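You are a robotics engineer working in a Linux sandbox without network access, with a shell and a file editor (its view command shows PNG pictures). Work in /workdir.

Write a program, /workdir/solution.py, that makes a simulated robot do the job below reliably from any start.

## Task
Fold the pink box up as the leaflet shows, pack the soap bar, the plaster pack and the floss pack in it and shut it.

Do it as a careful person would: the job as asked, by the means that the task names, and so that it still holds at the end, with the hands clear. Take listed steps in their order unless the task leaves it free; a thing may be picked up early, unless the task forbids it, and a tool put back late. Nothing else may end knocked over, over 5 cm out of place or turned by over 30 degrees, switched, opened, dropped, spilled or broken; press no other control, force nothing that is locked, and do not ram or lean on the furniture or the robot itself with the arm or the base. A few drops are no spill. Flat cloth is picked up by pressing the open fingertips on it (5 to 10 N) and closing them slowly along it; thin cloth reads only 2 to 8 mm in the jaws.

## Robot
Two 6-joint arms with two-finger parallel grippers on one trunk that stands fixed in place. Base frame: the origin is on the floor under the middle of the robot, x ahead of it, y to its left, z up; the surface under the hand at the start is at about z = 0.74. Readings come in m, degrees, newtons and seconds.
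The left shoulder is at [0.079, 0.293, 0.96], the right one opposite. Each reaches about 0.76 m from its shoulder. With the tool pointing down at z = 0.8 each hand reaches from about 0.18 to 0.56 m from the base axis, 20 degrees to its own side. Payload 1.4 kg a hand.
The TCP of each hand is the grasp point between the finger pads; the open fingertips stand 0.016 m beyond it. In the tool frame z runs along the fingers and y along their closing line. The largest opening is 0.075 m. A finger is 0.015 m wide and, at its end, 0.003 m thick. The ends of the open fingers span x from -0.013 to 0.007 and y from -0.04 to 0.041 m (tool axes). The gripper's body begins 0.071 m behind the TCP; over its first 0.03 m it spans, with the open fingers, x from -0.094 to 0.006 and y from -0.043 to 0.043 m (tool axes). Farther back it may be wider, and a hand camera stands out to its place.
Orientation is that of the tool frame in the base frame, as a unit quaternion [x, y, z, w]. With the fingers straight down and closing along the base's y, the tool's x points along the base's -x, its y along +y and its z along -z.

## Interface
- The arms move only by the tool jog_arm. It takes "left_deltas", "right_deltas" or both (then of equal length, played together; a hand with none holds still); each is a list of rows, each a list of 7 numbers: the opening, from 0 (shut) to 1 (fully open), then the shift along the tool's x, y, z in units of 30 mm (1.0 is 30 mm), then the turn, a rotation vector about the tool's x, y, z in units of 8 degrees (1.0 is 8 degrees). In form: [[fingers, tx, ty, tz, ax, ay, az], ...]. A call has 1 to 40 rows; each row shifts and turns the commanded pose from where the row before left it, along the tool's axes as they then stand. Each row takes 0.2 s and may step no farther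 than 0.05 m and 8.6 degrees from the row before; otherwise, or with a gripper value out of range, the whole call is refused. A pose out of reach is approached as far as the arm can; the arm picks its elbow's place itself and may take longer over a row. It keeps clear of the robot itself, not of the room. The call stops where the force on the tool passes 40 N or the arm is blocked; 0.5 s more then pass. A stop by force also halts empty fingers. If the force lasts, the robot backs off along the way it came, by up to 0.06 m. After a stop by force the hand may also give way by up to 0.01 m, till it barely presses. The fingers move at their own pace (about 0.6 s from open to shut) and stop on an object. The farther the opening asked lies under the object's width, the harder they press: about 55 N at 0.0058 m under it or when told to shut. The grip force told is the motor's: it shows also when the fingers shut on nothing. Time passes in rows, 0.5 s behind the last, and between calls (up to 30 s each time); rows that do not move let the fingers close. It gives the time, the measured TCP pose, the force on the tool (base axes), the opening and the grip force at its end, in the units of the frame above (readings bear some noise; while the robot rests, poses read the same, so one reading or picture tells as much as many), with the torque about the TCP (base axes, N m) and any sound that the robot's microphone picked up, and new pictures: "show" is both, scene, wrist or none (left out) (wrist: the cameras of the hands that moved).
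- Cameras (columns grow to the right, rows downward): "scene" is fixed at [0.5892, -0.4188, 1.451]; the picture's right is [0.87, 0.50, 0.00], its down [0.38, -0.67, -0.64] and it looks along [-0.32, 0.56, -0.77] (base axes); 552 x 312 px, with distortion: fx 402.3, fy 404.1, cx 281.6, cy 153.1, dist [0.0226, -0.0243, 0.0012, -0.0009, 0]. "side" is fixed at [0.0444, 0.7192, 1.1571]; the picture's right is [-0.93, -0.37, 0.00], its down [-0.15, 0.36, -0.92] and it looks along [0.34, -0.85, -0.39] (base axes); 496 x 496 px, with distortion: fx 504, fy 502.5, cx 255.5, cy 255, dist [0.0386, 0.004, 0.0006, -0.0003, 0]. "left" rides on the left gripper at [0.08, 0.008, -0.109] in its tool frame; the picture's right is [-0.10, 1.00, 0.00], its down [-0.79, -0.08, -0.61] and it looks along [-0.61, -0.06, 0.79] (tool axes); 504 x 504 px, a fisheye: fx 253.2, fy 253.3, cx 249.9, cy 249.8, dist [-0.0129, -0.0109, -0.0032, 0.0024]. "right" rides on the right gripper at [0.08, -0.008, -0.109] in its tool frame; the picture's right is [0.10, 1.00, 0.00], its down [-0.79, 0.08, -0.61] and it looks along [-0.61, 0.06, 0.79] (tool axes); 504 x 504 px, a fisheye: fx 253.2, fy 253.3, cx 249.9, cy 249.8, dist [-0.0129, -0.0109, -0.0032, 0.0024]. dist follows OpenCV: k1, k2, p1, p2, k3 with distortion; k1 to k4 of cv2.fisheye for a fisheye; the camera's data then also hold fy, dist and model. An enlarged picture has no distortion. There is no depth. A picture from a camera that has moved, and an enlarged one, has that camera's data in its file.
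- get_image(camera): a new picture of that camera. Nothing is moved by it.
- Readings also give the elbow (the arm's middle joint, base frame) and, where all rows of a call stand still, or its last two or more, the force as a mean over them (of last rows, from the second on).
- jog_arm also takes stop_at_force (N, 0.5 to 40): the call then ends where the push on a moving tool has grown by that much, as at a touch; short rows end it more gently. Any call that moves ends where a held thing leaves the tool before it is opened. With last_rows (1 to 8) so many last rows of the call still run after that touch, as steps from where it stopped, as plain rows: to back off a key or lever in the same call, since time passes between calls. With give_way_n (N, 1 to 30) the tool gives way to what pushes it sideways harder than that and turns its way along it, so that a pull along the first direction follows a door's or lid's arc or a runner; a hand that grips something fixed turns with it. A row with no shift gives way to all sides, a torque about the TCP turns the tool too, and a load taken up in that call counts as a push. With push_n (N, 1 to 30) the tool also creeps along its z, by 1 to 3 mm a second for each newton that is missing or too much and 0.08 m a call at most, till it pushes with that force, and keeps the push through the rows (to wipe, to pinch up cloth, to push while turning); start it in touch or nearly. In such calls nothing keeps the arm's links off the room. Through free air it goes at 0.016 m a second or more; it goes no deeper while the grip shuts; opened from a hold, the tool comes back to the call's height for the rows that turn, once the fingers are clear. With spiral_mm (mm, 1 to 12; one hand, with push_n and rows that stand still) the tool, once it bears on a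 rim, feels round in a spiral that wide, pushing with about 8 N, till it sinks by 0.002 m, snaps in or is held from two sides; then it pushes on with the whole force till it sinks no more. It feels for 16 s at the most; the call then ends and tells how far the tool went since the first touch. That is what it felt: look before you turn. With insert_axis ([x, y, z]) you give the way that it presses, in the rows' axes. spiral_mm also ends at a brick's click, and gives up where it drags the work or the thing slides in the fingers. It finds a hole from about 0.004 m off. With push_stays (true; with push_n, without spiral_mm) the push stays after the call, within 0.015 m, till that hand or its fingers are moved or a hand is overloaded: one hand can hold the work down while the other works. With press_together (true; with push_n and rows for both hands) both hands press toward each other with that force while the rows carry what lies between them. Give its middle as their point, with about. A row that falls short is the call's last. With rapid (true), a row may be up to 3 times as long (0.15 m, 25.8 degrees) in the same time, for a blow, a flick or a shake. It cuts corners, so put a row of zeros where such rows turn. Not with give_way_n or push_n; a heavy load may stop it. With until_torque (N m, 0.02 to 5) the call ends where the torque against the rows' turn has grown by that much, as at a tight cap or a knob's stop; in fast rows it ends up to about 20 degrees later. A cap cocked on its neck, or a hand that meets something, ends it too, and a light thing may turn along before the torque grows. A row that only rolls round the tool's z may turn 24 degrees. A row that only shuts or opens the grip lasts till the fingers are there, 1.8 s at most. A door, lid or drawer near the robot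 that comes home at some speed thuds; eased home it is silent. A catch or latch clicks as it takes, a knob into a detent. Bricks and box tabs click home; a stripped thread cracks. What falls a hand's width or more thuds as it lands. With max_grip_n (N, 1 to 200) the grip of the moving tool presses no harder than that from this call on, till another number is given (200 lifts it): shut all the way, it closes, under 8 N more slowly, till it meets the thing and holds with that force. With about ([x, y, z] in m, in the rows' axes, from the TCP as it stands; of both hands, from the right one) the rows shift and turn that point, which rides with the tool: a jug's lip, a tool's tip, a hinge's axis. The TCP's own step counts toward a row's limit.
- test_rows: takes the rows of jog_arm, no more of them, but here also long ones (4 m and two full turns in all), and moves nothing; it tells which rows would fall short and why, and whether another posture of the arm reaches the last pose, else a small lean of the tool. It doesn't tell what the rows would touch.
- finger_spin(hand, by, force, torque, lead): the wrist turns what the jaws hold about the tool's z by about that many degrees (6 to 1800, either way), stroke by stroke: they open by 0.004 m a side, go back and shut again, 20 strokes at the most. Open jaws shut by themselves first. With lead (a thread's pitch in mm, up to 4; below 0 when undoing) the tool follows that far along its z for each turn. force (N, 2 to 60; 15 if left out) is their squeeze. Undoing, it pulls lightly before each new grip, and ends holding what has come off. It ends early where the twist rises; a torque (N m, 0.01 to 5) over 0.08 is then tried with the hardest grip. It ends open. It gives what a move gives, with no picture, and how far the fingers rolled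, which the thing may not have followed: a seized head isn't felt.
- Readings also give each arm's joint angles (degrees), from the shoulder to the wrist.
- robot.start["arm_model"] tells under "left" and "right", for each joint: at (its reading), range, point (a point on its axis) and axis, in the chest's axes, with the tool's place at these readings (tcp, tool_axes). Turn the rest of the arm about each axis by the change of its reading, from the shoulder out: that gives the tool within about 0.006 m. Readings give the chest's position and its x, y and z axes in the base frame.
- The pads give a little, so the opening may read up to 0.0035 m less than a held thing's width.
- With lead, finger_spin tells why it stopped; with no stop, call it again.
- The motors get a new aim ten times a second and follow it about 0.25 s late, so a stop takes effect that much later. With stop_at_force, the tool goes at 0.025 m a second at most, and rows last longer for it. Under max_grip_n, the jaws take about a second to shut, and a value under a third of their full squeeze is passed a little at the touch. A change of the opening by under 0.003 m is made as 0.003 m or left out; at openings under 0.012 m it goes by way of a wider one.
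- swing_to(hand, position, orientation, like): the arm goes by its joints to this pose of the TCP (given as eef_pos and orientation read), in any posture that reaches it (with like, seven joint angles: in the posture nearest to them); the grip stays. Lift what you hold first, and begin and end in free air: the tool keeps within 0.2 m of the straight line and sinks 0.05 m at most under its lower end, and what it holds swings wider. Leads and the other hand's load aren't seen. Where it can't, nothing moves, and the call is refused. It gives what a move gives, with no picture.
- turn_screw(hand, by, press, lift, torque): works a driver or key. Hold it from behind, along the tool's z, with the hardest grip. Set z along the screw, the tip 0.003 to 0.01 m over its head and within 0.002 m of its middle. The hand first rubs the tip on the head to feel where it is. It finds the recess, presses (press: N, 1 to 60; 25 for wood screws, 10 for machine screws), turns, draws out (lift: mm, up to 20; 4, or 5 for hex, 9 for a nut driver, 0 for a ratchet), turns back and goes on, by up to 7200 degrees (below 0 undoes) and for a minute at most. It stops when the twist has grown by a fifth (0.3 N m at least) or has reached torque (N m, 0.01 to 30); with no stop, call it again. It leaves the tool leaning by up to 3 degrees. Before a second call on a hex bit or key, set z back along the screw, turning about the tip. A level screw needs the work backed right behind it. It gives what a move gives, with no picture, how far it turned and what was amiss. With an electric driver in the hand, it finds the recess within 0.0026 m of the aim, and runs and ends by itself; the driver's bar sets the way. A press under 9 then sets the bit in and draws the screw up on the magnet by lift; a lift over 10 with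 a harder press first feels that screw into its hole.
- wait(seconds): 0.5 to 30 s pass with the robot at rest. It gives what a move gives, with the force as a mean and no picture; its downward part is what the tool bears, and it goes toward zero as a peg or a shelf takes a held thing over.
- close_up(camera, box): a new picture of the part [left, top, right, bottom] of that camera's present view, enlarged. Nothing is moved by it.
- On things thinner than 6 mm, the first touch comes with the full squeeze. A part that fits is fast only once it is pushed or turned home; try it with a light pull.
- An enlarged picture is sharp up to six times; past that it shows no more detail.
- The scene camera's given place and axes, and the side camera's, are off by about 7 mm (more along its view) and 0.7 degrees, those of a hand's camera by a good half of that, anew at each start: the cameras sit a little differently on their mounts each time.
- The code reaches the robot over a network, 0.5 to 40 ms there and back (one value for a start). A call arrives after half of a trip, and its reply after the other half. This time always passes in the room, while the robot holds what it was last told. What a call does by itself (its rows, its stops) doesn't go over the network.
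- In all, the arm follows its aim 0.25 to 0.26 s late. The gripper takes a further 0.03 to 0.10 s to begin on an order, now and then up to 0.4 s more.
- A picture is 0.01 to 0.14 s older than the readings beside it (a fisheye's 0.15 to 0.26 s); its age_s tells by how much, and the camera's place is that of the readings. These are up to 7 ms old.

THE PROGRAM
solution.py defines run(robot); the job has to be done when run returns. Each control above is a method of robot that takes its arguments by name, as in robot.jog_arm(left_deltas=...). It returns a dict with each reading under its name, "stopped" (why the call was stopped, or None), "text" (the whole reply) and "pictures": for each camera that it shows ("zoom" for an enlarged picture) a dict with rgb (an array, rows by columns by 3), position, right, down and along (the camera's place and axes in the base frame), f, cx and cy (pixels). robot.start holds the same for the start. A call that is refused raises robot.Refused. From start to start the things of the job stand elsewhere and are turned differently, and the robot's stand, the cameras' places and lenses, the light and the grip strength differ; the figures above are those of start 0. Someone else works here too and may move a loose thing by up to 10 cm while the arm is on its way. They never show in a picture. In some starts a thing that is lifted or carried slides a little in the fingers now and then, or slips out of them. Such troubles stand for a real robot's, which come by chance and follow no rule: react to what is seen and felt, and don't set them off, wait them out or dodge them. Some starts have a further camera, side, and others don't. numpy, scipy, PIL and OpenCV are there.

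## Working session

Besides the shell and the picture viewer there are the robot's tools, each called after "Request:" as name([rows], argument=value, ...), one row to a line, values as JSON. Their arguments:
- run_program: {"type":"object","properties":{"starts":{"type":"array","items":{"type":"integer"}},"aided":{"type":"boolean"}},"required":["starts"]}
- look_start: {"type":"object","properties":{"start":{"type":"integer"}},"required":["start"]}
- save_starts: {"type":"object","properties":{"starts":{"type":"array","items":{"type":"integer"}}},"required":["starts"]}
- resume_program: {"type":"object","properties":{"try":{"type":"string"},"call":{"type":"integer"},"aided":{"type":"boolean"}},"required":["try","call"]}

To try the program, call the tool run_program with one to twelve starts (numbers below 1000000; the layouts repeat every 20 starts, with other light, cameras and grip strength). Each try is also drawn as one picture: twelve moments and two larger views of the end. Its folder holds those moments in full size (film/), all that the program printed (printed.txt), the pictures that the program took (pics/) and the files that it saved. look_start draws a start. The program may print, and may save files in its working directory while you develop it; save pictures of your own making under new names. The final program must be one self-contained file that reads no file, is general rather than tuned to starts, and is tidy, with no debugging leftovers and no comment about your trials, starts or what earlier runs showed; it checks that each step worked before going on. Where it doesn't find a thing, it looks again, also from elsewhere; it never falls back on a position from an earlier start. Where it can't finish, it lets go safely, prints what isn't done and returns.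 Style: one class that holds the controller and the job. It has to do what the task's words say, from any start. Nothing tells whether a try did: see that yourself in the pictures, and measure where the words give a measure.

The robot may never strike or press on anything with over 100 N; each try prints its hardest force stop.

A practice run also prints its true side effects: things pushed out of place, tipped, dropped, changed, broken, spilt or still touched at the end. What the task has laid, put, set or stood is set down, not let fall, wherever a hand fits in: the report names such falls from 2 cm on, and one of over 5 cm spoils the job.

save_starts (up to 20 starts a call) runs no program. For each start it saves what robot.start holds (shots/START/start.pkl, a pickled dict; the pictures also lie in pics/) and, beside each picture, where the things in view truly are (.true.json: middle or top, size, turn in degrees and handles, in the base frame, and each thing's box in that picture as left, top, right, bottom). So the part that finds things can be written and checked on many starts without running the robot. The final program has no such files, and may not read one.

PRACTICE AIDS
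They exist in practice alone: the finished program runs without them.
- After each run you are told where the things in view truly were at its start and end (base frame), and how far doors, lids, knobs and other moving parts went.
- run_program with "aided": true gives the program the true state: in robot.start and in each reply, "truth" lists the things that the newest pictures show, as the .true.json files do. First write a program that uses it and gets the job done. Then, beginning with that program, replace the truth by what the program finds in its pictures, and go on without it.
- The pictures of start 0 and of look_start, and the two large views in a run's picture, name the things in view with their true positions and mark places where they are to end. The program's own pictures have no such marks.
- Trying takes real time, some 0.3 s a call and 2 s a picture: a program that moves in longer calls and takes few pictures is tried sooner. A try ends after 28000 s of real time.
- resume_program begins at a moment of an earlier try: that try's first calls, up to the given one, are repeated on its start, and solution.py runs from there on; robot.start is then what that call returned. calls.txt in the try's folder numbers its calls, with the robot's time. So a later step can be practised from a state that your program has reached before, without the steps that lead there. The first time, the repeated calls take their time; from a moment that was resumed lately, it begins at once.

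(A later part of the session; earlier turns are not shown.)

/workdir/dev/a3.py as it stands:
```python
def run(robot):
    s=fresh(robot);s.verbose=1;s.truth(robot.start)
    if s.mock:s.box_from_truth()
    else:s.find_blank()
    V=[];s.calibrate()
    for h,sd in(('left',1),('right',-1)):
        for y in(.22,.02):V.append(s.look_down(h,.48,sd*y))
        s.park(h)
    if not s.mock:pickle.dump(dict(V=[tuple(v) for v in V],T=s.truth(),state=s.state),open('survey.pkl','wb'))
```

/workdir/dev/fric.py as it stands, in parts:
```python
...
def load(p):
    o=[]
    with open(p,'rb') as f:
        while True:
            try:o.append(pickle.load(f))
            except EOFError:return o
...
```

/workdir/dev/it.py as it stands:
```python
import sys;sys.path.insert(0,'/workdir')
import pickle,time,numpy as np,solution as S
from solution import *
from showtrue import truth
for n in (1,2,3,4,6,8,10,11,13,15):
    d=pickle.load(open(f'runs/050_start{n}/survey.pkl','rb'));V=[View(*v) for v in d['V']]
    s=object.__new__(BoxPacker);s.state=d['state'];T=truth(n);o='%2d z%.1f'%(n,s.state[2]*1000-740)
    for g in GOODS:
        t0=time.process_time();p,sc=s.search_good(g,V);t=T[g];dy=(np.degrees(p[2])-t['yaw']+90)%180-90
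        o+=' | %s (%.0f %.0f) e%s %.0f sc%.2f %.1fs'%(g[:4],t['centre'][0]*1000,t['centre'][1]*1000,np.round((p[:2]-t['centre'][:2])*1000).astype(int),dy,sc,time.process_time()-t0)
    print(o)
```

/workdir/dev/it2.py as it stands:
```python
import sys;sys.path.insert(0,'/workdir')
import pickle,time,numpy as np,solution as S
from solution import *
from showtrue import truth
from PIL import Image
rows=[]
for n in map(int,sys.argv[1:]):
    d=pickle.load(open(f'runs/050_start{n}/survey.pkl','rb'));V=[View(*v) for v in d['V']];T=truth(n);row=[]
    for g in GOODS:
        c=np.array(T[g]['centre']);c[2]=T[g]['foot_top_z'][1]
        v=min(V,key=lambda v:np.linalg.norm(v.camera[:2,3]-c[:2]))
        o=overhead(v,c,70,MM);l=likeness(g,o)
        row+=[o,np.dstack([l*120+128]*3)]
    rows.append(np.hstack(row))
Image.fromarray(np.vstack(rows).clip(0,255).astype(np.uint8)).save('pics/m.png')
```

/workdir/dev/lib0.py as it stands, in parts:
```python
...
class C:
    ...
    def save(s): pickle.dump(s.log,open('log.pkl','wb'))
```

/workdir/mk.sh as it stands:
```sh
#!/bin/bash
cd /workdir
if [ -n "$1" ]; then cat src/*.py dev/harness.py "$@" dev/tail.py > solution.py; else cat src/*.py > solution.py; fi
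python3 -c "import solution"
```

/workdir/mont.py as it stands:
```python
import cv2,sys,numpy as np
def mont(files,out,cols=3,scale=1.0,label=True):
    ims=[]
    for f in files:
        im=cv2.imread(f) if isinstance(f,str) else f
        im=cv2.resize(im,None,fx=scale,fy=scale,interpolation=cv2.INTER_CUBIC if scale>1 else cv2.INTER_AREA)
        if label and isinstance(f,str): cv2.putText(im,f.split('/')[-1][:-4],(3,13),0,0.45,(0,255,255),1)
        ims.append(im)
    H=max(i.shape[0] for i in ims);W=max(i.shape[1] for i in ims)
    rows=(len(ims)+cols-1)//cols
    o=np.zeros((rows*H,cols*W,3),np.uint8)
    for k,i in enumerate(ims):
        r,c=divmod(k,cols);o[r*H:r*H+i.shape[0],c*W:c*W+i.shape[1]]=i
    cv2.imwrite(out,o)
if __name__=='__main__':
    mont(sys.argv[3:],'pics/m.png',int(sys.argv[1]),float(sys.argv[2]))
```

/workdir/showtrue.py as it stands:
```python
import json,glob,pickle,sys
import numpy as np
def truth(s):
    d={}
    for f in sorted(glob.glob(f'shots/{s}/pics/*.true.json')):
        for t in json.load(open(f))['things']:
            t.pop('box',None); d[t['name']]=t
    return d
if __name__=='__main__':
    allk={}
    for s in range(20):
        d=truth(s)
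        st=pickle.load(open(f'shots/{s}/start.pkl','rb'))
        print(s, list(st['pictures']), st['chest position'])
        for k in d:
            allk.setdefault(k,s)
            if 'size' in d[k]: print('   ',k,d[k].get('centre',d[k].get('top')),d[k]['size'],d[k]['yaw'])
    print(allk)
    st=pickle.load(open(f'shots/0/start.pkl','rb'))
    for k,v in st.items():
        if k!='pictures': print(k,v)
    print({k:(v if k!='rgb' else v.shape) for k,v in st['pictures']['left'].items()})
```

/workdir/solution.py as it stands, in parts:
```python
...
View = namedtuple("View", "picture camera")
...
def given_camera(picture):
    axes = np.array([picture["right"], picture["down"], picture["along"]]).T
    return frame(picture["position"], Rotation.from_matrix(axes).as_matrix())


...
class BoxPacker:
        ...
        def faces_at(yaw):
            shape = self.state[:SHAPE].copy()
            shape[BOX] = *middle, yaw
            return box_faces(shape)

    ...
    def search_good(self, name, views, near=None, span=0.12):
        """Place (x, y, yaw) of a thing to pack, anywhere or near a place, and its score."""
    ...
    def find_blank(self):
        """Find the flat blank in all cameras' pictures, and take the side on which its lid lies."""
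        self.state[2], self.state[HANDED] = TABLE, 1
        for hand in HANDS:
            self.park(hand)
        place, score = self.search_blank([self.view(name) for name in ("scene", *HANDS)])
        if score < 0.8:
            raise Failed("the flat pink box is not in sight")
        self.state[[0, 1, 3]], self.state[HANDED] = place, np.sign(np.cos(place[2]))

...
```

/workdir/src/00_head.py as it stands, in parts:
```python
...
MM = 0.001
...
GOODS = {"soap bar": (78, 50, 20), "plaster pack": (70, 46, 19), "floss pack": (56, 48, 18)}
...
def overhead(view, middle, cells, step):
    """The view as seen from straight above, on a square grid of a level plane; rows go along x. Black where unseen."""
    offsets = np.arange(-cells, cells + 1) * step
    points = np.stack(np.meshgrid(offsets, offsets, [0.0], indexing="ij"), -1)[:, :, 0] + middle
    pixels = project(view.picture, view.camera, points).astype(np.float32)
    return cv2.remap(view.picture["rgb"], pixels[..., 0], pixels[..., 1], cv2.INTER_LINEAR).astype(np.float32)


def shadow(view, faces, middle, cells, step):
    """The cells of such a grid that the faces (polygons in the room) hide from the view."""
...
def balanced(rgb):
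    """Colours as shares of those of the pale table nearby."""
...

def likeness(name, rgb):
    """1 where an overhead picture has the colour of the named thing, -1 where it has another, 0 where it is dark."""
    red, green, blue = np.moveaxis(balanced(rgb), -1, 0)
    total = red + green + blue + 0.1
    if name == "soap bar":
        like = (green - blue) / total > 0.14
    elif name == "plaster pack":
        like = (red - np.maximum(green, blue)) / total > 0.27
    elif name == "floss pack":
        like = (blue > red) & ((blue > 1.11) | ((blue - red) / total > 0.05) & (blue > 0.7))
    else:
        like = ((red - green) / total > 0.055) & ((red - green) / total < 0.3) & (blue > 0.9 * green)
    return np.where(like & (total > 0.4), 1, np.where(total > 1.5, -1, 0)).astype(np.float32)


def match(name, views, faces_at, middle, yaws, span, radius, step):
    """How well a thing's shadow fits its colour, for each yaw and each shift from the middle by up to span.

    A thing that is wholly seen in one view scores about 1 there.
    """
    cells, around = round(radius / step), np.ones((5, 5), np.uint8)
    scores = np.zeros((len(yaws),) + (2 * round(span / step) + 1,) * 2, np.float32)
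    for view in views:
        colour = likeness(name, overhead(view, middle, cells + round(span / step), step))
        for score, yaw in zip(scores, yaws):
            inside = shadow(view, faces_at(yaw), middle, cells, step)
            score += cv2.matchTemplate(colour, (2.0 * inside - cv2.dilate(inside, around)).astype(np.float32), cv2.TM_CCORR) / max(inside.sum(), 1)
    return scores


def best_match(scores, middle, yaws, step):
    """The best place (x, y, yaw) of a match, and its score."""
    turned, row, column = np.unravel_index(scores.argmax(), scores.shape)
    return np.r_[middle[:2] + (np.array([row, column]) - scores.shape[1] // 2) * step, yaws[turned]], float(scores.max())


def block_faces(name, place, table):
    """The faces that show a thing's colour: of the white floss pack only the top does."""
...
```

View /workdir/pics/m.png

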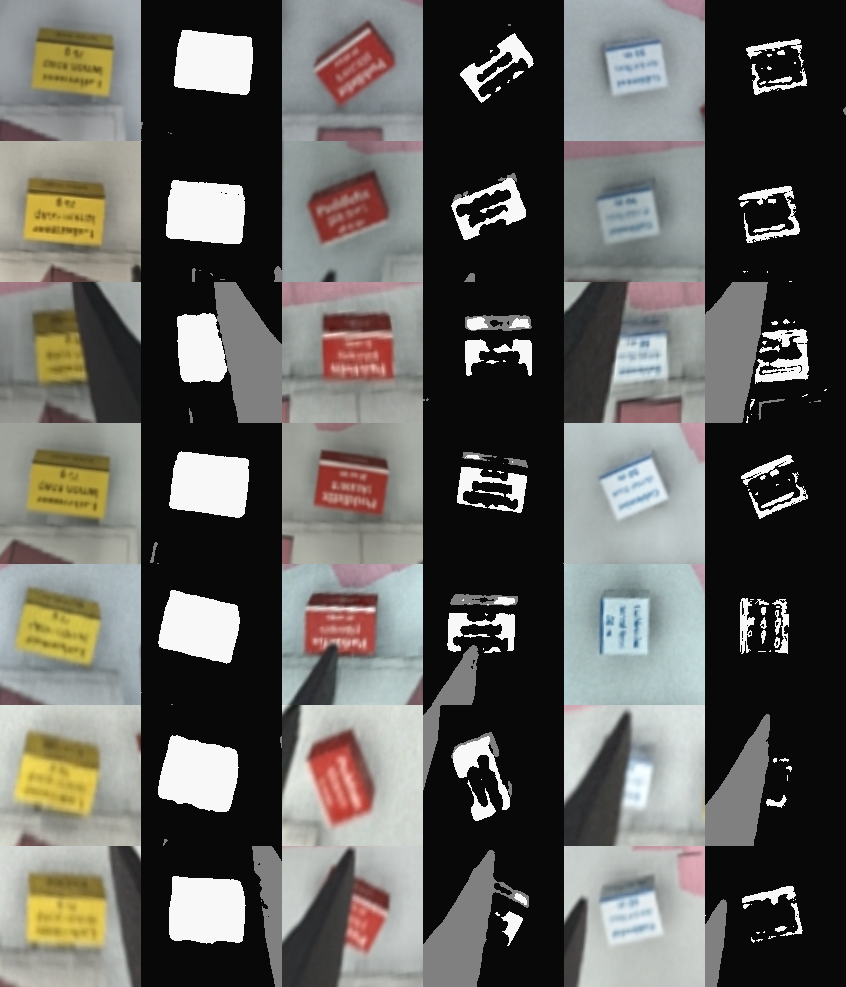

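```bash
cd /workdir && python3 - <<'EOF'
import re
p='src/00_head.py';s=open(p).read()
a=s.index('def likeness');b=s.index('def match(')
s=s[:a]+'''def likeness(name, rgb, step):
    """1 where an overhead picture has the colour of the named thing, -1 where it has another, 0 where it is dark."""
    red, green, blue = np.moveaxis(balanced(rgb), -1, 0)
    total = red + green + blue + 0.1
    if name == "soap bar":
        like = (green - blue) / total > 0.14
    elif name == "plaster pack":
        like = (red - np.maximum(green, blue)) / total > 0.24
    elif name == "floss pack":
        like = (blue > red) & (blue > 1.08) | ((blue - red) / total > 0.035) & (blue > 0.7)
    else:
        like = ((red - green) / total > 0.055) & ((red - green) / total < 0.3) & (blue > 0.9 * green)
    like = (like & (total > 0.4)).astype(np.uint8)
    if name in GOODS:
        over_print = cv2.getStructuringElement(cv2.MORPH_ELLIPSE, (2 * round(8 * MM / step) + 1,) * 2)
        like = cv2.morphologyEx(like, cv2.MORPH_CLOSE, over_print)
    return np.where(like, 1, np.where(total > 1.5, -1, 0)).astype(np.float32)


'''+s[b:]
s=s.replace("colour = likeness(name, overhead(view, middle, cells + round(span / step), step))","colour = likeness(name, overhead(view, middle, cells + round(span / step), step), step)")
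open(p,'w').write(s)
EOF
sed -i 's/l=likeness(g,o)/l=likeness(g,o,MM)/' dev/it2.py; ./mk.sh dev/a3.py; python3 dev/it.py;python3 dev/it2.py 1 2 4 6 10 13 15
```

```text
 1 z1.0 | soap (501 209) e[-3  2] -6 sc3.07 0.4s | plas (493 -46) e[-2  3] 6 sc2.20 0.4s | flos (444 -157) e[-5  3] 1 sc3.96 0.3s
 2 z1.7 | soap (504 48) e[ 5 -6] 1 sc3.35 0.3s | plas (500 -296) e[ 1 -4] 8 sc2.21 0.3s | flos (489 -121) e[ 1 -5] 1 sc4.21 0.3s
 3 z2.3 | soap (502 144) e[ 2 10] -1 sc3.29 0.3s | plas (475 -45) e[ 6 10] 8 sc2.26 0.3s | flos (430 -157) e[ 7 11] 2 sc3.91 0.3s
 4 z2.2 | soap (652 114) e[2 7] 2 sc2.56 0.3s | plas (661 0) e[-188 -427] 35 sc0.75 0.3s | flos (661 -110) e[-3  7] -83 sc3.30 0.3s
 6 z1.1 | soap (502 191) e[-4 -2] -8 sc3.10 0.3s | plas (505 39) e[-3 -2] -14 sc1.74 0.3s | flos (453 -120) e[-8 -1] 0 sc3.29 0.3s
 8 z2.0 | soap (600 198) e[-10  10] 8 sc3.13 0.3s | plas (589 36) e[-7 12] -4 sc1.19 0.3s | flos (520 -118) e[-4  9] 2 sc3.44 0.3s
10 z0.8 | soap (549 44) e[ -1 -13] -5 sc3.26 0.3s | plas (561 -100) e[ -4 -13] 5 sc1.32 0.3s | flos (492 -272) e[ -9 -11] -1 sc1.75 0.3s
11 z1.7 | soap (650 125) e[-1 -1] 2 sc2.40 0.3s | plas (661 -50) e[-3 -1] -7 sc1.71 0.4s | flos (617 -254) e[-4 -1] -2 sc3.09 0.3s
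13 z0.9 | soap (650 18) e[ 12 -13] -1 sc2.27 0.4s | plas (644 134) e[ 9 -8] -1 sc0.76 0.4s | flos (633 -109) e[ 1 -9] 87 sc0.26 0.3s
15 z0.9 | soap (649 71) e[ 4 -6] -4 sc2.59 0.4s | plas (625 -111) e[ 3 -9] 0 sc-0.16 0.4s | flos (577 -261) e[-4 -2] 1 sc0.98 0.4s
```

View /workdir/pics/m.png

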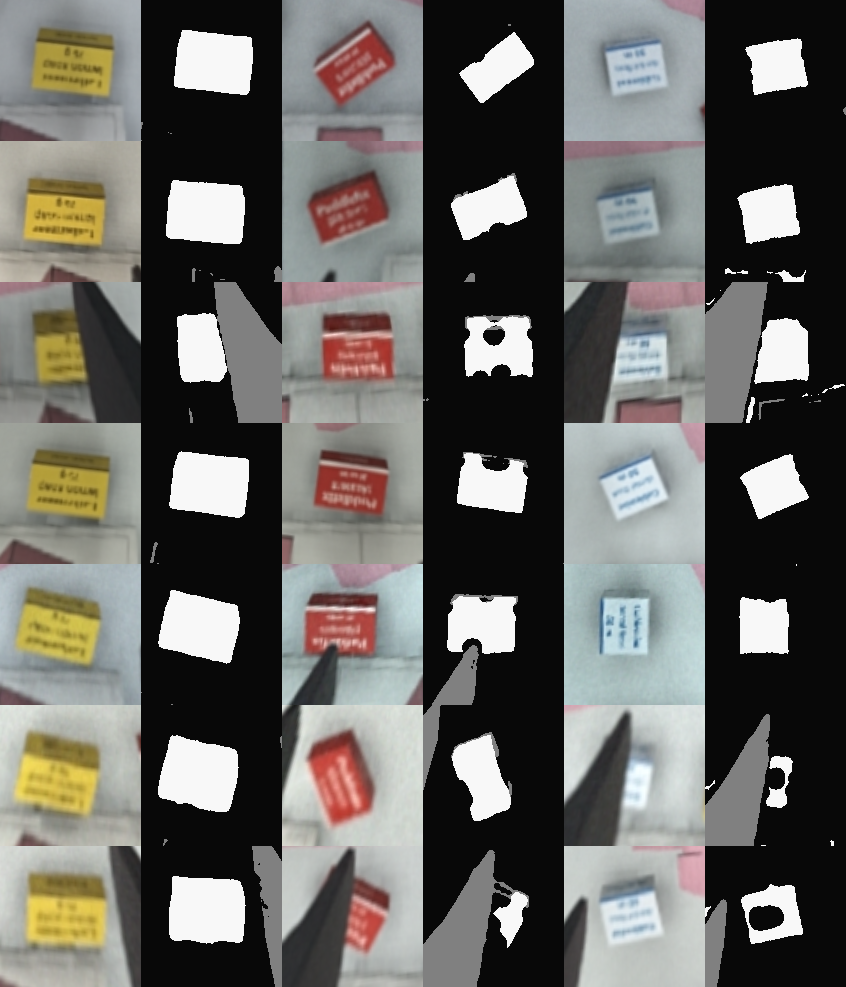

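```bash
cd /workdir && cat > dev/it3.py <<'EOF'
import sys;sys.path.insert(0,'/workdir')
import pickle,time,numpy as np,solution as S
from solution import *
from PIL import Image
rows=[]
for n in map(int,sys.argv[1:]):
    p=pickle.load(open(f'shots/{n}/start.pkl','rb'))['pictures']['scene']
    o=overhead(View(p,given_camera(p)),np.array([.4,0,.74]),150,3*MM)[50:260]
    rows.append(o[::-1,::-1])
W=4
Image.fromarray(np.vstack([np.hstack(rows[i:i+W]) for i in range(0,len(rows),W)]).clip(0,255).astype(np.uint8)).save('pics/m.png')
EOF
python3 dev/it3.py 4 13 15 11 9 8 10 5 1 2 16 19
```

```text
(no output)
```

View /workdir/pics/m.png

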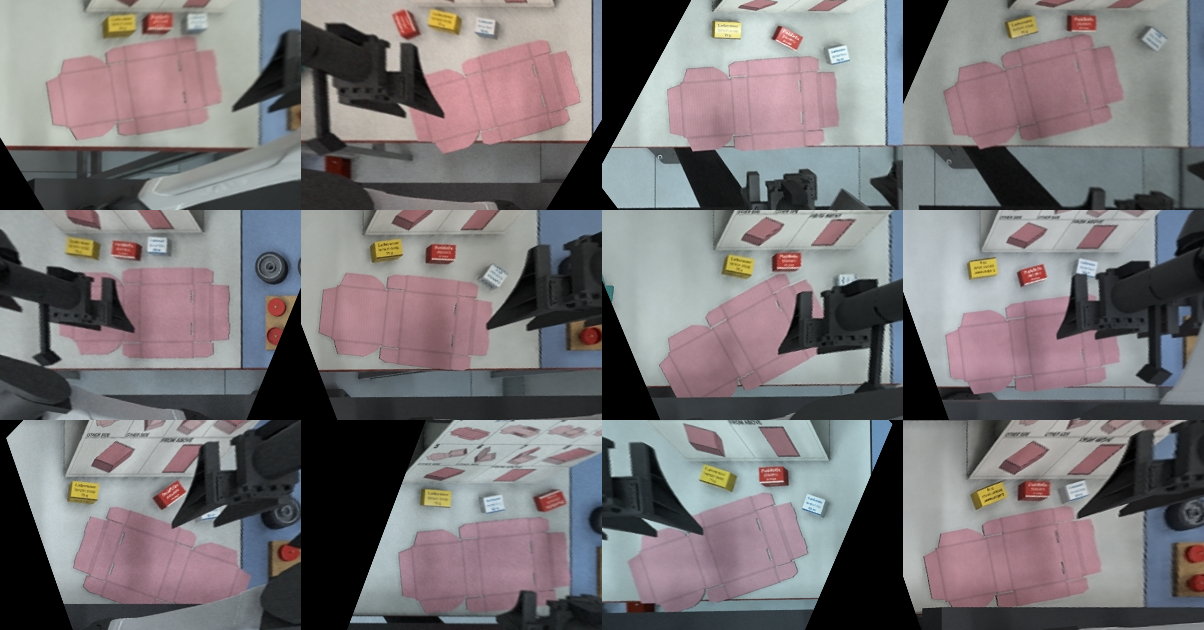

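```bash
cd /workdir && cat > dev/it4.py <<'EOF'
import sys;sys.path.insert(0,'/workdir')
import pickle,time,numpy as np,solution as S
from solution import *
from showtrue import truth
def edge(view,X0,z=.74):
    middle,cells,step=np.array([0.3,0,z]),200,2*MM
    rgb=balanced(overhead(view,middle,cells,step))
    pale=(np.abs(rgb-1).max(-1)<0.15)
    light=rgb.mean(-1)
    hit=pale[6:-2]&pale[8:]&(light[2:-6]<0.85*light[6:-2])&(light[2:-6]>0)
    count=cv2.dilate(hit.astype(np.uint8),np.ones((3,1),np.uint8)).sum(1)
    xs=middle[0]+(np.arange(len(count))+2-cells)*step
    ok=(xs>0.1)&(xs<X0-0.06)
    return xs[ok],count[ok]
for n in range(20):
    p=pickle.load(open(f'shots/{n}/start.pkl','rb'))['pictures']['scene'];T=truth(n)
    xs,c=edge(View(p,given_camera(p)),T['pink box']['centre'][0])
    pk=[(int(x*1000),int(v)) for i,(x,v) in enumerate(zip(xs,c)) if v>=c[max(0,i-6):i+7].max() and v>25]
    print(n,'true %.2f'%(T['soap bar']['centre'][0]-.35),pk)
EOF
python3 dev/it4.py
```

```text
0 true 0.14 [(120, 37), (150, 223)]
1 true 0.15 [(172, 72), (174, 72), (176, 72)]
2 true 0.15 [(142, 195)]
3 true 0.15 [(169, 124)]
4 true 0.30 [(120, 30), (122, 30), (152, 39), (154, 39), (172, 43), (284, 355), (286, 355)]
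5 true 0.20 [(152, 131), (154, 131), (155, 131), (157, 131), (194, 153)]
6 true 0.15 [(150, 111)]
7 true 0.15 [(131, 70), (154, 96)]
8 true 0.25 [(246, 254), (248, 254)]
9 true 0.25 [(169, 125), (172, 125), (248, 288), (250, 288)]
10 true 0.20 [(161, 27), (163, 27), (201, 187)]
11 true 0.30 [(109, 142), (129, 40), (131, 40), (148, 54), (288, 328)]
12 true 0.16 [(125, 41), (146, 267)]
13 true 0.30 [(178, 207), (180, 207), (306, 219)]
14 true 0.15 [(109, 44), (152, 326)]
15 true 0.30 [(101, 117), (103, 117), (105, 117), (208, 48), (288, 216), (290, 216)]
16 true 0.20 [(152, 143), (188, 99)]
17 true 0.15 [(152, 299)]
18 true 0.20 [(137, 236), (139, 236), (188, 320)]
19 true 0.15 [(159, 230), (161, 230), (163, 230)]
```

```bash
cd /workdir; python3 - <<'EOF'
from showtrue import truth
for n in (1,3,6,8,13):
    T=truth(n);print(n,[(k,t.get('centre'),t.get('size')) for k,t in T.items() if not k.startswith('pink') and k not in('soap bar','plaster pack','floss pack')])
for n in range(20):
    T=truth(n);b=T['pink box'];print(n,'box',b['centre'][:2],b['yaw'],*['| %s %.0f %.0f %.0f'%(k[:2],T[k]['centre'][0]*1000,T[k]['centre'][1]*1000,T[k]['yaw']) for k in('soap bar','plaster pack','floss pack')])
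EOF
```

```text
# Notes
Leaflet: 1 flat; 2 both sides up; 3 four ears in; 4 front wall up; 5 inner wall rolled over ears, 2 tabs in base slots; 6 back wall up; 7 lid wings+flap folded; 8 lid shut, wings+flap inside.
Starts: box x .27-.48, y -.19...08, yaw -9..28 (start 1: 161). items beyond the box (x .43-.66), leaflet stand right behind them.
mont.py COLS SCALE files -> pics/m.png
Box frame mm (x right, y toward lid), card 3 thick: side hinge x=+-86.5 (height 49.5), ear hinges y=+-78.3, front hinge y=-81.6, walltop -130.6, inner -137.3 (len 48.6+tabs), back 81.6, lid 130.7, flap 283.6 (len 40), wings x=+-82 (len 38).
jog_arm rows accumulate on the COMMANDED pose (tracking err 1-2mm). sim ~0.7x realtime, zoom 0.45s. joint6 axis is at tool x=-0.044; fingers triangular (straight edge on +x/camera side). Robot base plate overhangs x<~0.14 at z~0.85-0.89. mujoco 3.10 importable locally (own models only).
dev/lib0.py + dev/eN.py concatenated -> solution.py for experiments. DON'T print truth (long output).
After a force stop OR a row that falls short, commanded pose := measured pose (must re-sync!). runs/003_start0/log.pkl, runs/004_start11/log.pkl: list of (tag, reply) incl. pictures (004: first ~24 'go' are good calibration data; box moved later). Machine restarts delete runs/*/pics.
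1 []
3 []
6 []
8 []
13 [('teal t-shirt', [0.545, 0.513, 0.762], None)]
0 box [0.306, -0.026] 0.0 | so 489 173 87 | pl 505 -13 -90 | fl 500 -121 -112
1 box [0.3, 0.032] 161.0 | so 501 209 -96 | pl 493 -46 -54 | fl 444 -157 -81
2 box [0.304, -0.175] 6.0 | so 504 48 -94 | pl 500 -296 111 | fl 489 -121 -79
3 box [0.285, 0.048] -9.0 | so 502 144 -87 | pl 475 -45 -83 | fl 430 -157 -116
4 box [0.481, -0.008] 10.0 | so 652 114 -86 | pl 661 0 -90 | fl 661 -110 -88
5 box [0.329, -0.015] 7.0 | so 549 208 98 | pl 529 59 -75 | fl 548 -97 -102
6 box [0.288, 0.081] 23.0 | so 502 191 -96 | pl 505 39 -98 | fl 453 -120 -66
7 box [0.272, 0.03] 17.0 | so 498 164 -96 | pl 497 64 -101 | fl 455 -178 -124
8 box [0.388, 0.067] -7.0 | so 600 198 -83 | pl 589 36 -93 | fl 520 -118 55
9 box [0.413, -0.05] 0.0 | so 602 194 -98 | pl 596 64 -96 | fl 607 -34 -93
10 box [0.356, -0.039] 28.0 | so 549 44 -102 | pl 561 -100 -90 | fl 492 -272 1
11 box [0.471, 0.019] 14.0 | so 650 125 -75 | pl 661 -50 -90 | fl 617 -254 51
12 box [0.296, -0.041] -4.0 | so 505 155 -89 | pl 479 58 -95 | fl 494 -128 -88
13 box [0.444, -0.187] 15.0 | so 650 18 -101 | pl 644 134 22 | fl 633 -109 -99
14 box [0.302, -0.099] -3.0 | so 496 18 -110 | pl 500 -128 -101 | fl 496 -240 -105
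15 box [0.427, -0.083] 4.0 | so 649 71 -92 | pl 625 -111 -117 | fl 577 -261 -77
16 box [0.351, 0.019] 18.0 | so 552 71 -108 | pl 556 -90 -88 | fl 468 -211 -110
17 box [0.322, -0.004] 10.0 | so 502 74 -99 | pl 510 -26 -94 | fl 470 -231 -68
18 box [0.352, 0.038] 6.0 | so 553 132 -90 | pl 556 4 -99 | fl 537 -106 -109
19 box [0.319, 0.059] 11.0 | so 499 205 111 | pl 512 72 -91 | fl 508 -44 -74
```

```bash
cd /workdir && ls shots/*/pics/*side.png | head -20; python3 mont.py 2 1 shots/0/pics/000_side.png shots/3/pics/000_side.png 2>&1 | tail -1; python3 - <<'EOF'
import pickle
for n in range(20):
    p=pickle.load(open(f'/workdir/shots/{n}/start.pkl','rb'))['pictures']
    print(n,{k:[round(x,2) for x in p[k]['position']] for k in ('scene','side') if k in p})
EOF
```

```text
shots/0/pics/000_side.png
shots/1/pics/000_side.png
shots/10/pics/000_side.png
shots/11/pics/000_side.png
shots/12/pics/000_side.png
shots/13/pics/000_side.png
shots/14/pics/000_side.png
shots/15/pics/000_side.png
shots/16/pics/000_side.png
shots/17/pics/000_side.png
shots/18/pics/000_side.png
shots/19/pics/000_side.png
shots/2/pics/000_side.png
shots/3/pics/000_side.png
shots/4/pics/000_side.png
shots/5/pics/000_side.png
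shots/6/pics/000_side.png
shots/7/pics/000_side.png
shots/8/pics/000_side.png
shots/9/pics/000_side.png
0 {'scene': [np.float64(0.59), np.float64(-0.42), np.float64(1.45)], 'side': [np.float64(0.04), np.float64(0.72), np.float64(1.16)]}
1 {'scene': [np.float64(0.11), np.float64(0.62), np.float64(1.41)], 'side': [np.float64(-0.03), np.float64(-0.62), np.float64(1.41)]}
2 {'scene': [np.float64(0.56), np.float64(0.48), np.float64(1.37)], 'side': [np.float64(0.17), np.float64(-0.06), np.float64(1.69)]}
3 {'scene': [np.float64(0.62), np.float64(1.01), np.float64(2.13)], 'side': [np.float64(0.08), np.float64(-0.04), np.float64(1.68)]}
4 {'scene': [np.float64(-0.04), np.float64(0.88), np.float64(1.51)], 'side': [np.float64(-0.44), np.float64(1.53), np.float64(1.99)]}
5 {'scene': [np.float64(0.23), np.float64(0.58), np.float64(1.5)], 'side': [np.float64(0.15), np.float64(-0.1), np.float64(1.67)]}
6 {'scene': [np.float64(0.59), np.float64(0.69), np.float64(1.42)], 'side': [np.float64(-0.03), np.float64(0.8), np.float64(1.22)]}
7 {'scene': [np.float64(0.54), np.float64(0.68), np.float64(1.37)], 'side': [np.float64(0.16), np.float64(-0.07), np.float64(1.69)]}
8 {'scene': [np.float64(0.16), np.float64(0.72), np.float64(1.4)], 'side': [np.float64(-0.06), np.float64(1.28), np.float64(1.85)]}
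9 {'scene': [np.float64(0.14), np.float64(-0.82), np.float64(1.64)], 'side': [np.float64(-0.16), np.float64(1.11), np.float64(1.86)]}
10 {'scene': [np.float64(0.17), np.float64(0.55), np.float64(1.48)], 'side': [np.float64(0.66), np.float64(0.61), np.float64(1.85)]}
11 {'scene': [np.float64(0.72), np.float64(0.56), np.float64(1.49)], 'side': [np.float64(0.15), np.float64(-0.06), np.float64(1.67)]}
12 {'scene': [np.float64(0.42), np.float64(0.63), np.float64(1.39)], 'side': [np.float64(0.18), np.float64(-0.06), np.float64(1.68)]}
13 {'scene': [np.float64(0.14), np.float64(-0.64), np.float64(1.43)], 'side': [np.float64(0.09), np.float64(0.41), np.float64(1.64)]}
14 {'scene': [np.float64(0.28), np.float64(0.75), np.float64(1.77)], 'side': [np.float64(-0.4), np.float64(0.63), np.float64(2.14)]}
15 {'scene': [np.float64(0.76), np.float64(0.44), np.float64(1.5)], 'side': [np.float64(0.3), np.float64(-0.66), np.float64(1.4)]}
16 {'scene': [np.float64(0.17), np.float64(-0.61), np.float64(1.34)], 'side': [np.float64(0.54), np.float64(0.72), np.float64(1.34)]}
17 {'scene': [np.float64(0.26), np.float64(1.09), np.float64(2.05)], 'side': [np.float64(0.17), np.float64(0.06), np.float64(1.71)]}
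18 {'scene': [np.float64(0.34), np.float64(1.04), np.float64(1.62)], 'side': [np.float64(0.13), np.float64(0.06), np.float64(1.71)]}
19 {'scene': [np.float64(0.14), np.float64(0.81), np.float64(1.3)], 'side': [np.float64(0.2), np.float64(-0.57), np.float64(1.3)]}
```

View /workdir/shots/0/pics/000_side.png

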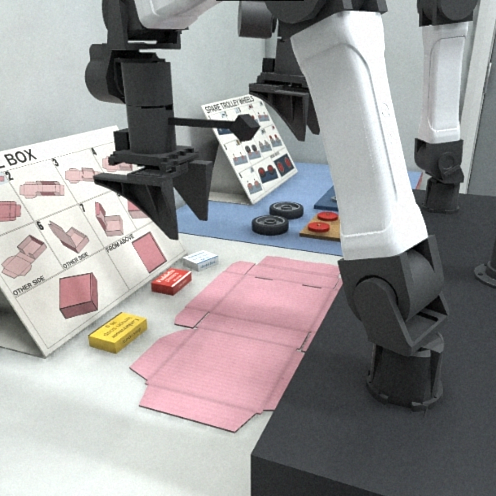

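```bash
cd /workdir && python3 - <<'EOF'
p='src/00_head.py';s=open(p).read()
a=s.index('def likeness');b=s.index('def best_match(')
s=s[:a]+'''def likeness(name, rgb, step):
    """1 where an overhead picture has the colour of the named thing, -1 where it has another, 0 where it is dark."""
    red, green, blue = np.moveaxis(balanced(rgb), -1, 0)
    total = red + green + blue + 0.1
    if name == "soap bar":
        like = (green - blue) / total > 0.14
    elif name == "plaster pack":
        like = (red - np.maximum(green, blue)) / total > 0.22
    elif name == "floss pack":
        like = (blue > red) & (blue > 1.08) | ((blue - red) / total > 0.03) & (blue > 0.7)
    else:
        like = ((red - green) / total > 0.055) & ((red - green) / total < 0.3) & (blue > 0.9 * green)
    like = (like & (total > 0.3)).astype(np.uint8)
    if name in GOODS:
        like = cv2.morphologyEx(like, cv2.MORPH_CLOSE, disc(5 * MM / step))
        for blob in cv2.findContours(like, cv2.RETR_EXTERNAL, cv2.CHAIN_APPROX_SIMPLE)[0]:
            if max(cv2.minAreaRect(blob)[1]) * step < 0.11:
                cv2.fillConvexPoly(like, cv2.convexHull(blob), 1)
    return np.where(like, 1, np.where(total > 1.5, -1, 0)).astype(np.float32)


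def disc(radius):
    return cv2.getStructuringElement(cv2.MORPH_ELLIPSE, (2 * round(radius) + 1,) * 2)


def match(name, views, faces_at, middle, yaws, span, radius, step):
    """How well a thing's shadow fits its colour, for each yaw and each shift from the middle by up to span.

    Each view that shows the thing wholly adds about 1 there.
    """
    cells = round(radius / step)
    scores = np.zeros((len(yaws),) + (2 * round(span / step) + 1,) * 2, np.float32)
    for view in views:
        colour = likeness(name, overhead(view, middle, cells + round(span / step), step), step)
        for score, yaw in zip(scores, yaws):
            inside = shadow(view, faces_at(yaw), middle, cells, step)
            ring = cv2.dilate(inside, disc(radius / 8 / step)) - inside
            pattern = inside / max(inside.sum(), 1) - ring / max(ring.sum(), 1)
            score += cv2.matchTemplate(colour, pattern.astype(np.float32), cv2.TM_CCORR) / 2
    return scores


'''+s[b:]
open(p,'w').write(s)
EOF
./mk.sh dev/a3.py; cat > dev/it.py <<'EOF'
import sys;sys.path.insert(0,'/workdir')
import pickle,time,numpy as np,solution as S
from solution import *
from showtrue import truth
for n in (1,2,3,4,6,8,10,11,13,15):
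    d=pickle.load(open(f'runs/050_start{n}/survey.pkl','rb'));V=[View(*v) for v in d['V']]
    s=object.__new__(BoxPacker);s.state=d['state'];T=truth(n);o='%2d'%n
    for g in GOODS:
        t0=time.process_time();p,sc=s.search_good(g,V);t=T[g];dy=(np.degrees(p[2])-t['yaw']+90)%180-90
        mid=np.array([.5,0,.755]);yw=np.radians(np.arange(-90,90,10));M=match(g,V,lambda yaw:block_faces(g,(.5,0,yaw),.741),mid,yw,.45,.07,3*MM).max(0)
        i,j=((np.array(t['centre'][:2])-mid[:2])/.003+150).astype(int);a=M[i-6:i+7,j-6:j+7].max();M[i-20:i+21,j-20:j+21]=0;k=np.unravel_index(M.argmax(),M.shape)
        o+=' | %s e%s %.0f sc%.2f (%.2f vs %.2f@%d,%d)'%(g[:4],np.round((p[:2]-t['centre'][:2])*1000).astype(int),dy,sc,a,M.max(),50+3*k[0],3*k[1]-450)
    print(o)
EOF
python3 dev/it.py; cat dev/blk.py | head -40
```

```text
 1 | soap e[-3  2] -3 sc3.38 (3.18 vs 0.92@434,-336) | plas e[-3  2] 2 sc3.14 (2.97 vs 1.44@323,-381) | flos e[-4  2] -1 sc3.68 (3.55 vs 1.59@479,108)
 2 | soap e[ 5 -6] 0 sc3.53 (3.46 vs 0.88@431,-447) | plas e[ 2 -5] 4 sc3.09 (2.67 vs 0.86@431,-441) | flos e[ 1 -6] -1 sc3.57 (3.53 vs 1.85@488,-51)
 3 | soap e[ 2 10] -1 sc3.50 (3.38 vs 1.04@449,-333) | plas e[ 4 10] 1 sc3.32 (3.21 vs 1.60@338,-387) | flos e[ 7 10] 1 sc3.53 (3.25 vs 1.36@398,-411)
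 4 | soap e[2 6] 2 sc2.72 (2.49 vs 1.00@578,-390) | plas e[3 6] 0 sc2.11 (2.33 vs 2.08@479,-441) | flos e[-4  8] -88 sc2.74 (2.89 vs 1.62@536,-450)
 6 | soap e[-5 -2] -2 sc3.39 (3.21 vs 0.89@422,-342) | plas e[-6 -2] 4 sc3.15 (3.03 vs 1.43@314,-390) | flos e[-8 -1] 1 sc3.63 (3.52 vs 1.61@452,108)
 8 | soap e[-11  11] -1 sc3.38 (3.35 vs 0.97@530,-333) | plas e[-5 12] 2 sc2.86 (3.16 vs 2.00@428,-387) | flos e[-4  9] 0 sc3.23 (3.07 vs 1.66@485,-399)
10 | soap e[ -1 -13] -5 sc3.45 (3.47 vs 0.69@506,444) | plas e[ -4 -13] -5 sc3.12 (3.23 vs 0.74@509,447) | flos e[ -9 -11] -1 sc3.61 (3.67 vs 2.03@527,-39)
11 | soap e[ 0 -1] 0 sc2.62 (2.34 vs 1.07@572,-444) | plas e[-5 -1] 0 sc2.70 (2.81 vs 1.02@572,-438) | flos e[-3 -1] 1 sc3.59 (3.10 vs 2.22@626,33)
13 | soap e[ 10 -14] 2 sc2.49 (2.54 vs 0.71@527,450) | plas e[  8 -10] -1 sc2.16 (2.28 vs 0.77@524,450) | flos e[ 0 -9] 89 sc2.04 (2.37 vs 1.40@269,99)
15 | soap e[ 1 -6] -1 sc2.90 (3.03 vs 0.65@515,450) | plas e[ 2 -8] -3 sc1.84 (2.19 vs 0.66@515,450) | flos e[-3 -3] -1 sc3.58 (3.45 vs 1.48@263,93)
import pickle,glob,numpy as np,sys
sys.path.insert(0,'/workdir')
import solution as S, mock
np.set_printoptions(precision=1,suppress=True,linewidth=200)
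s=mock.job(9)
def logs(p):
    f=open(p,'rb')
    while True:
        try:yield pickle.load(f)
        except EOFError:return
rows=[]
for p in sorted(glob.glob('runs/*/jogs.pkl')):
    for d in logs(p):
        r=d['reading']
        for h,st in d['steps'].items():
            q=np.radians(r[h+'_joint angles'])[S.JOINTS];k=len(st)-1
            blocked='blocked' in (r['stopped'] or '')
            if r['stopped']:
                if not blocked:continue
                import re;k=int(re.search(r'row (\d+)',r['stopped']).group(1))-1
            if not d['ok'] and not blocked:continue
            c=st[min(k,len(st)-1)][0];qc=s.inverse(h,c,q)
            if qc is None:continue
            dist,ang=S.gap(c,s.forward(h,q)[0])
            rows.append((blocked,p[5:8],d['n'],d['who'],dist*1000,ang,np.degrees(qc-q),k,len(st)))
for r in rows:
    if r[0]:print(*r[:4],'%.0f %.1f'%r[4:6],*r[6:])
ok=[r for r in rows if not r[0]]
for key in (lambda r:-r[4],lambda r:-r[5],lambda r:-abs(r[6]).max()):
    print()
    for r in sorted(ok,key=key)[:6]:print(*r[:4],'%.0f %.1f'%r[4:6],*r[6:])
for d in logs('runs/044_start9/jogs.pkl'):
    if d['n']==302:
        for i,(c,w) in enumerate(d['steps']['left']):
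            T=c.copy();T[:3,3]*=1000
            o={n:np.maximum.reduce([p[:,0]-170,800-p[:,2],p[:,2]-853]).min() for n,(p0,_) in mock.hand(w,1).items() for p in [S.carry(T,p0)]}
            n=min(o,key=o.get);print(i+1,T[:3,3],n,round(o[n]),np.degrees(s.inverse('left',c,d['q0']['left'])))
```

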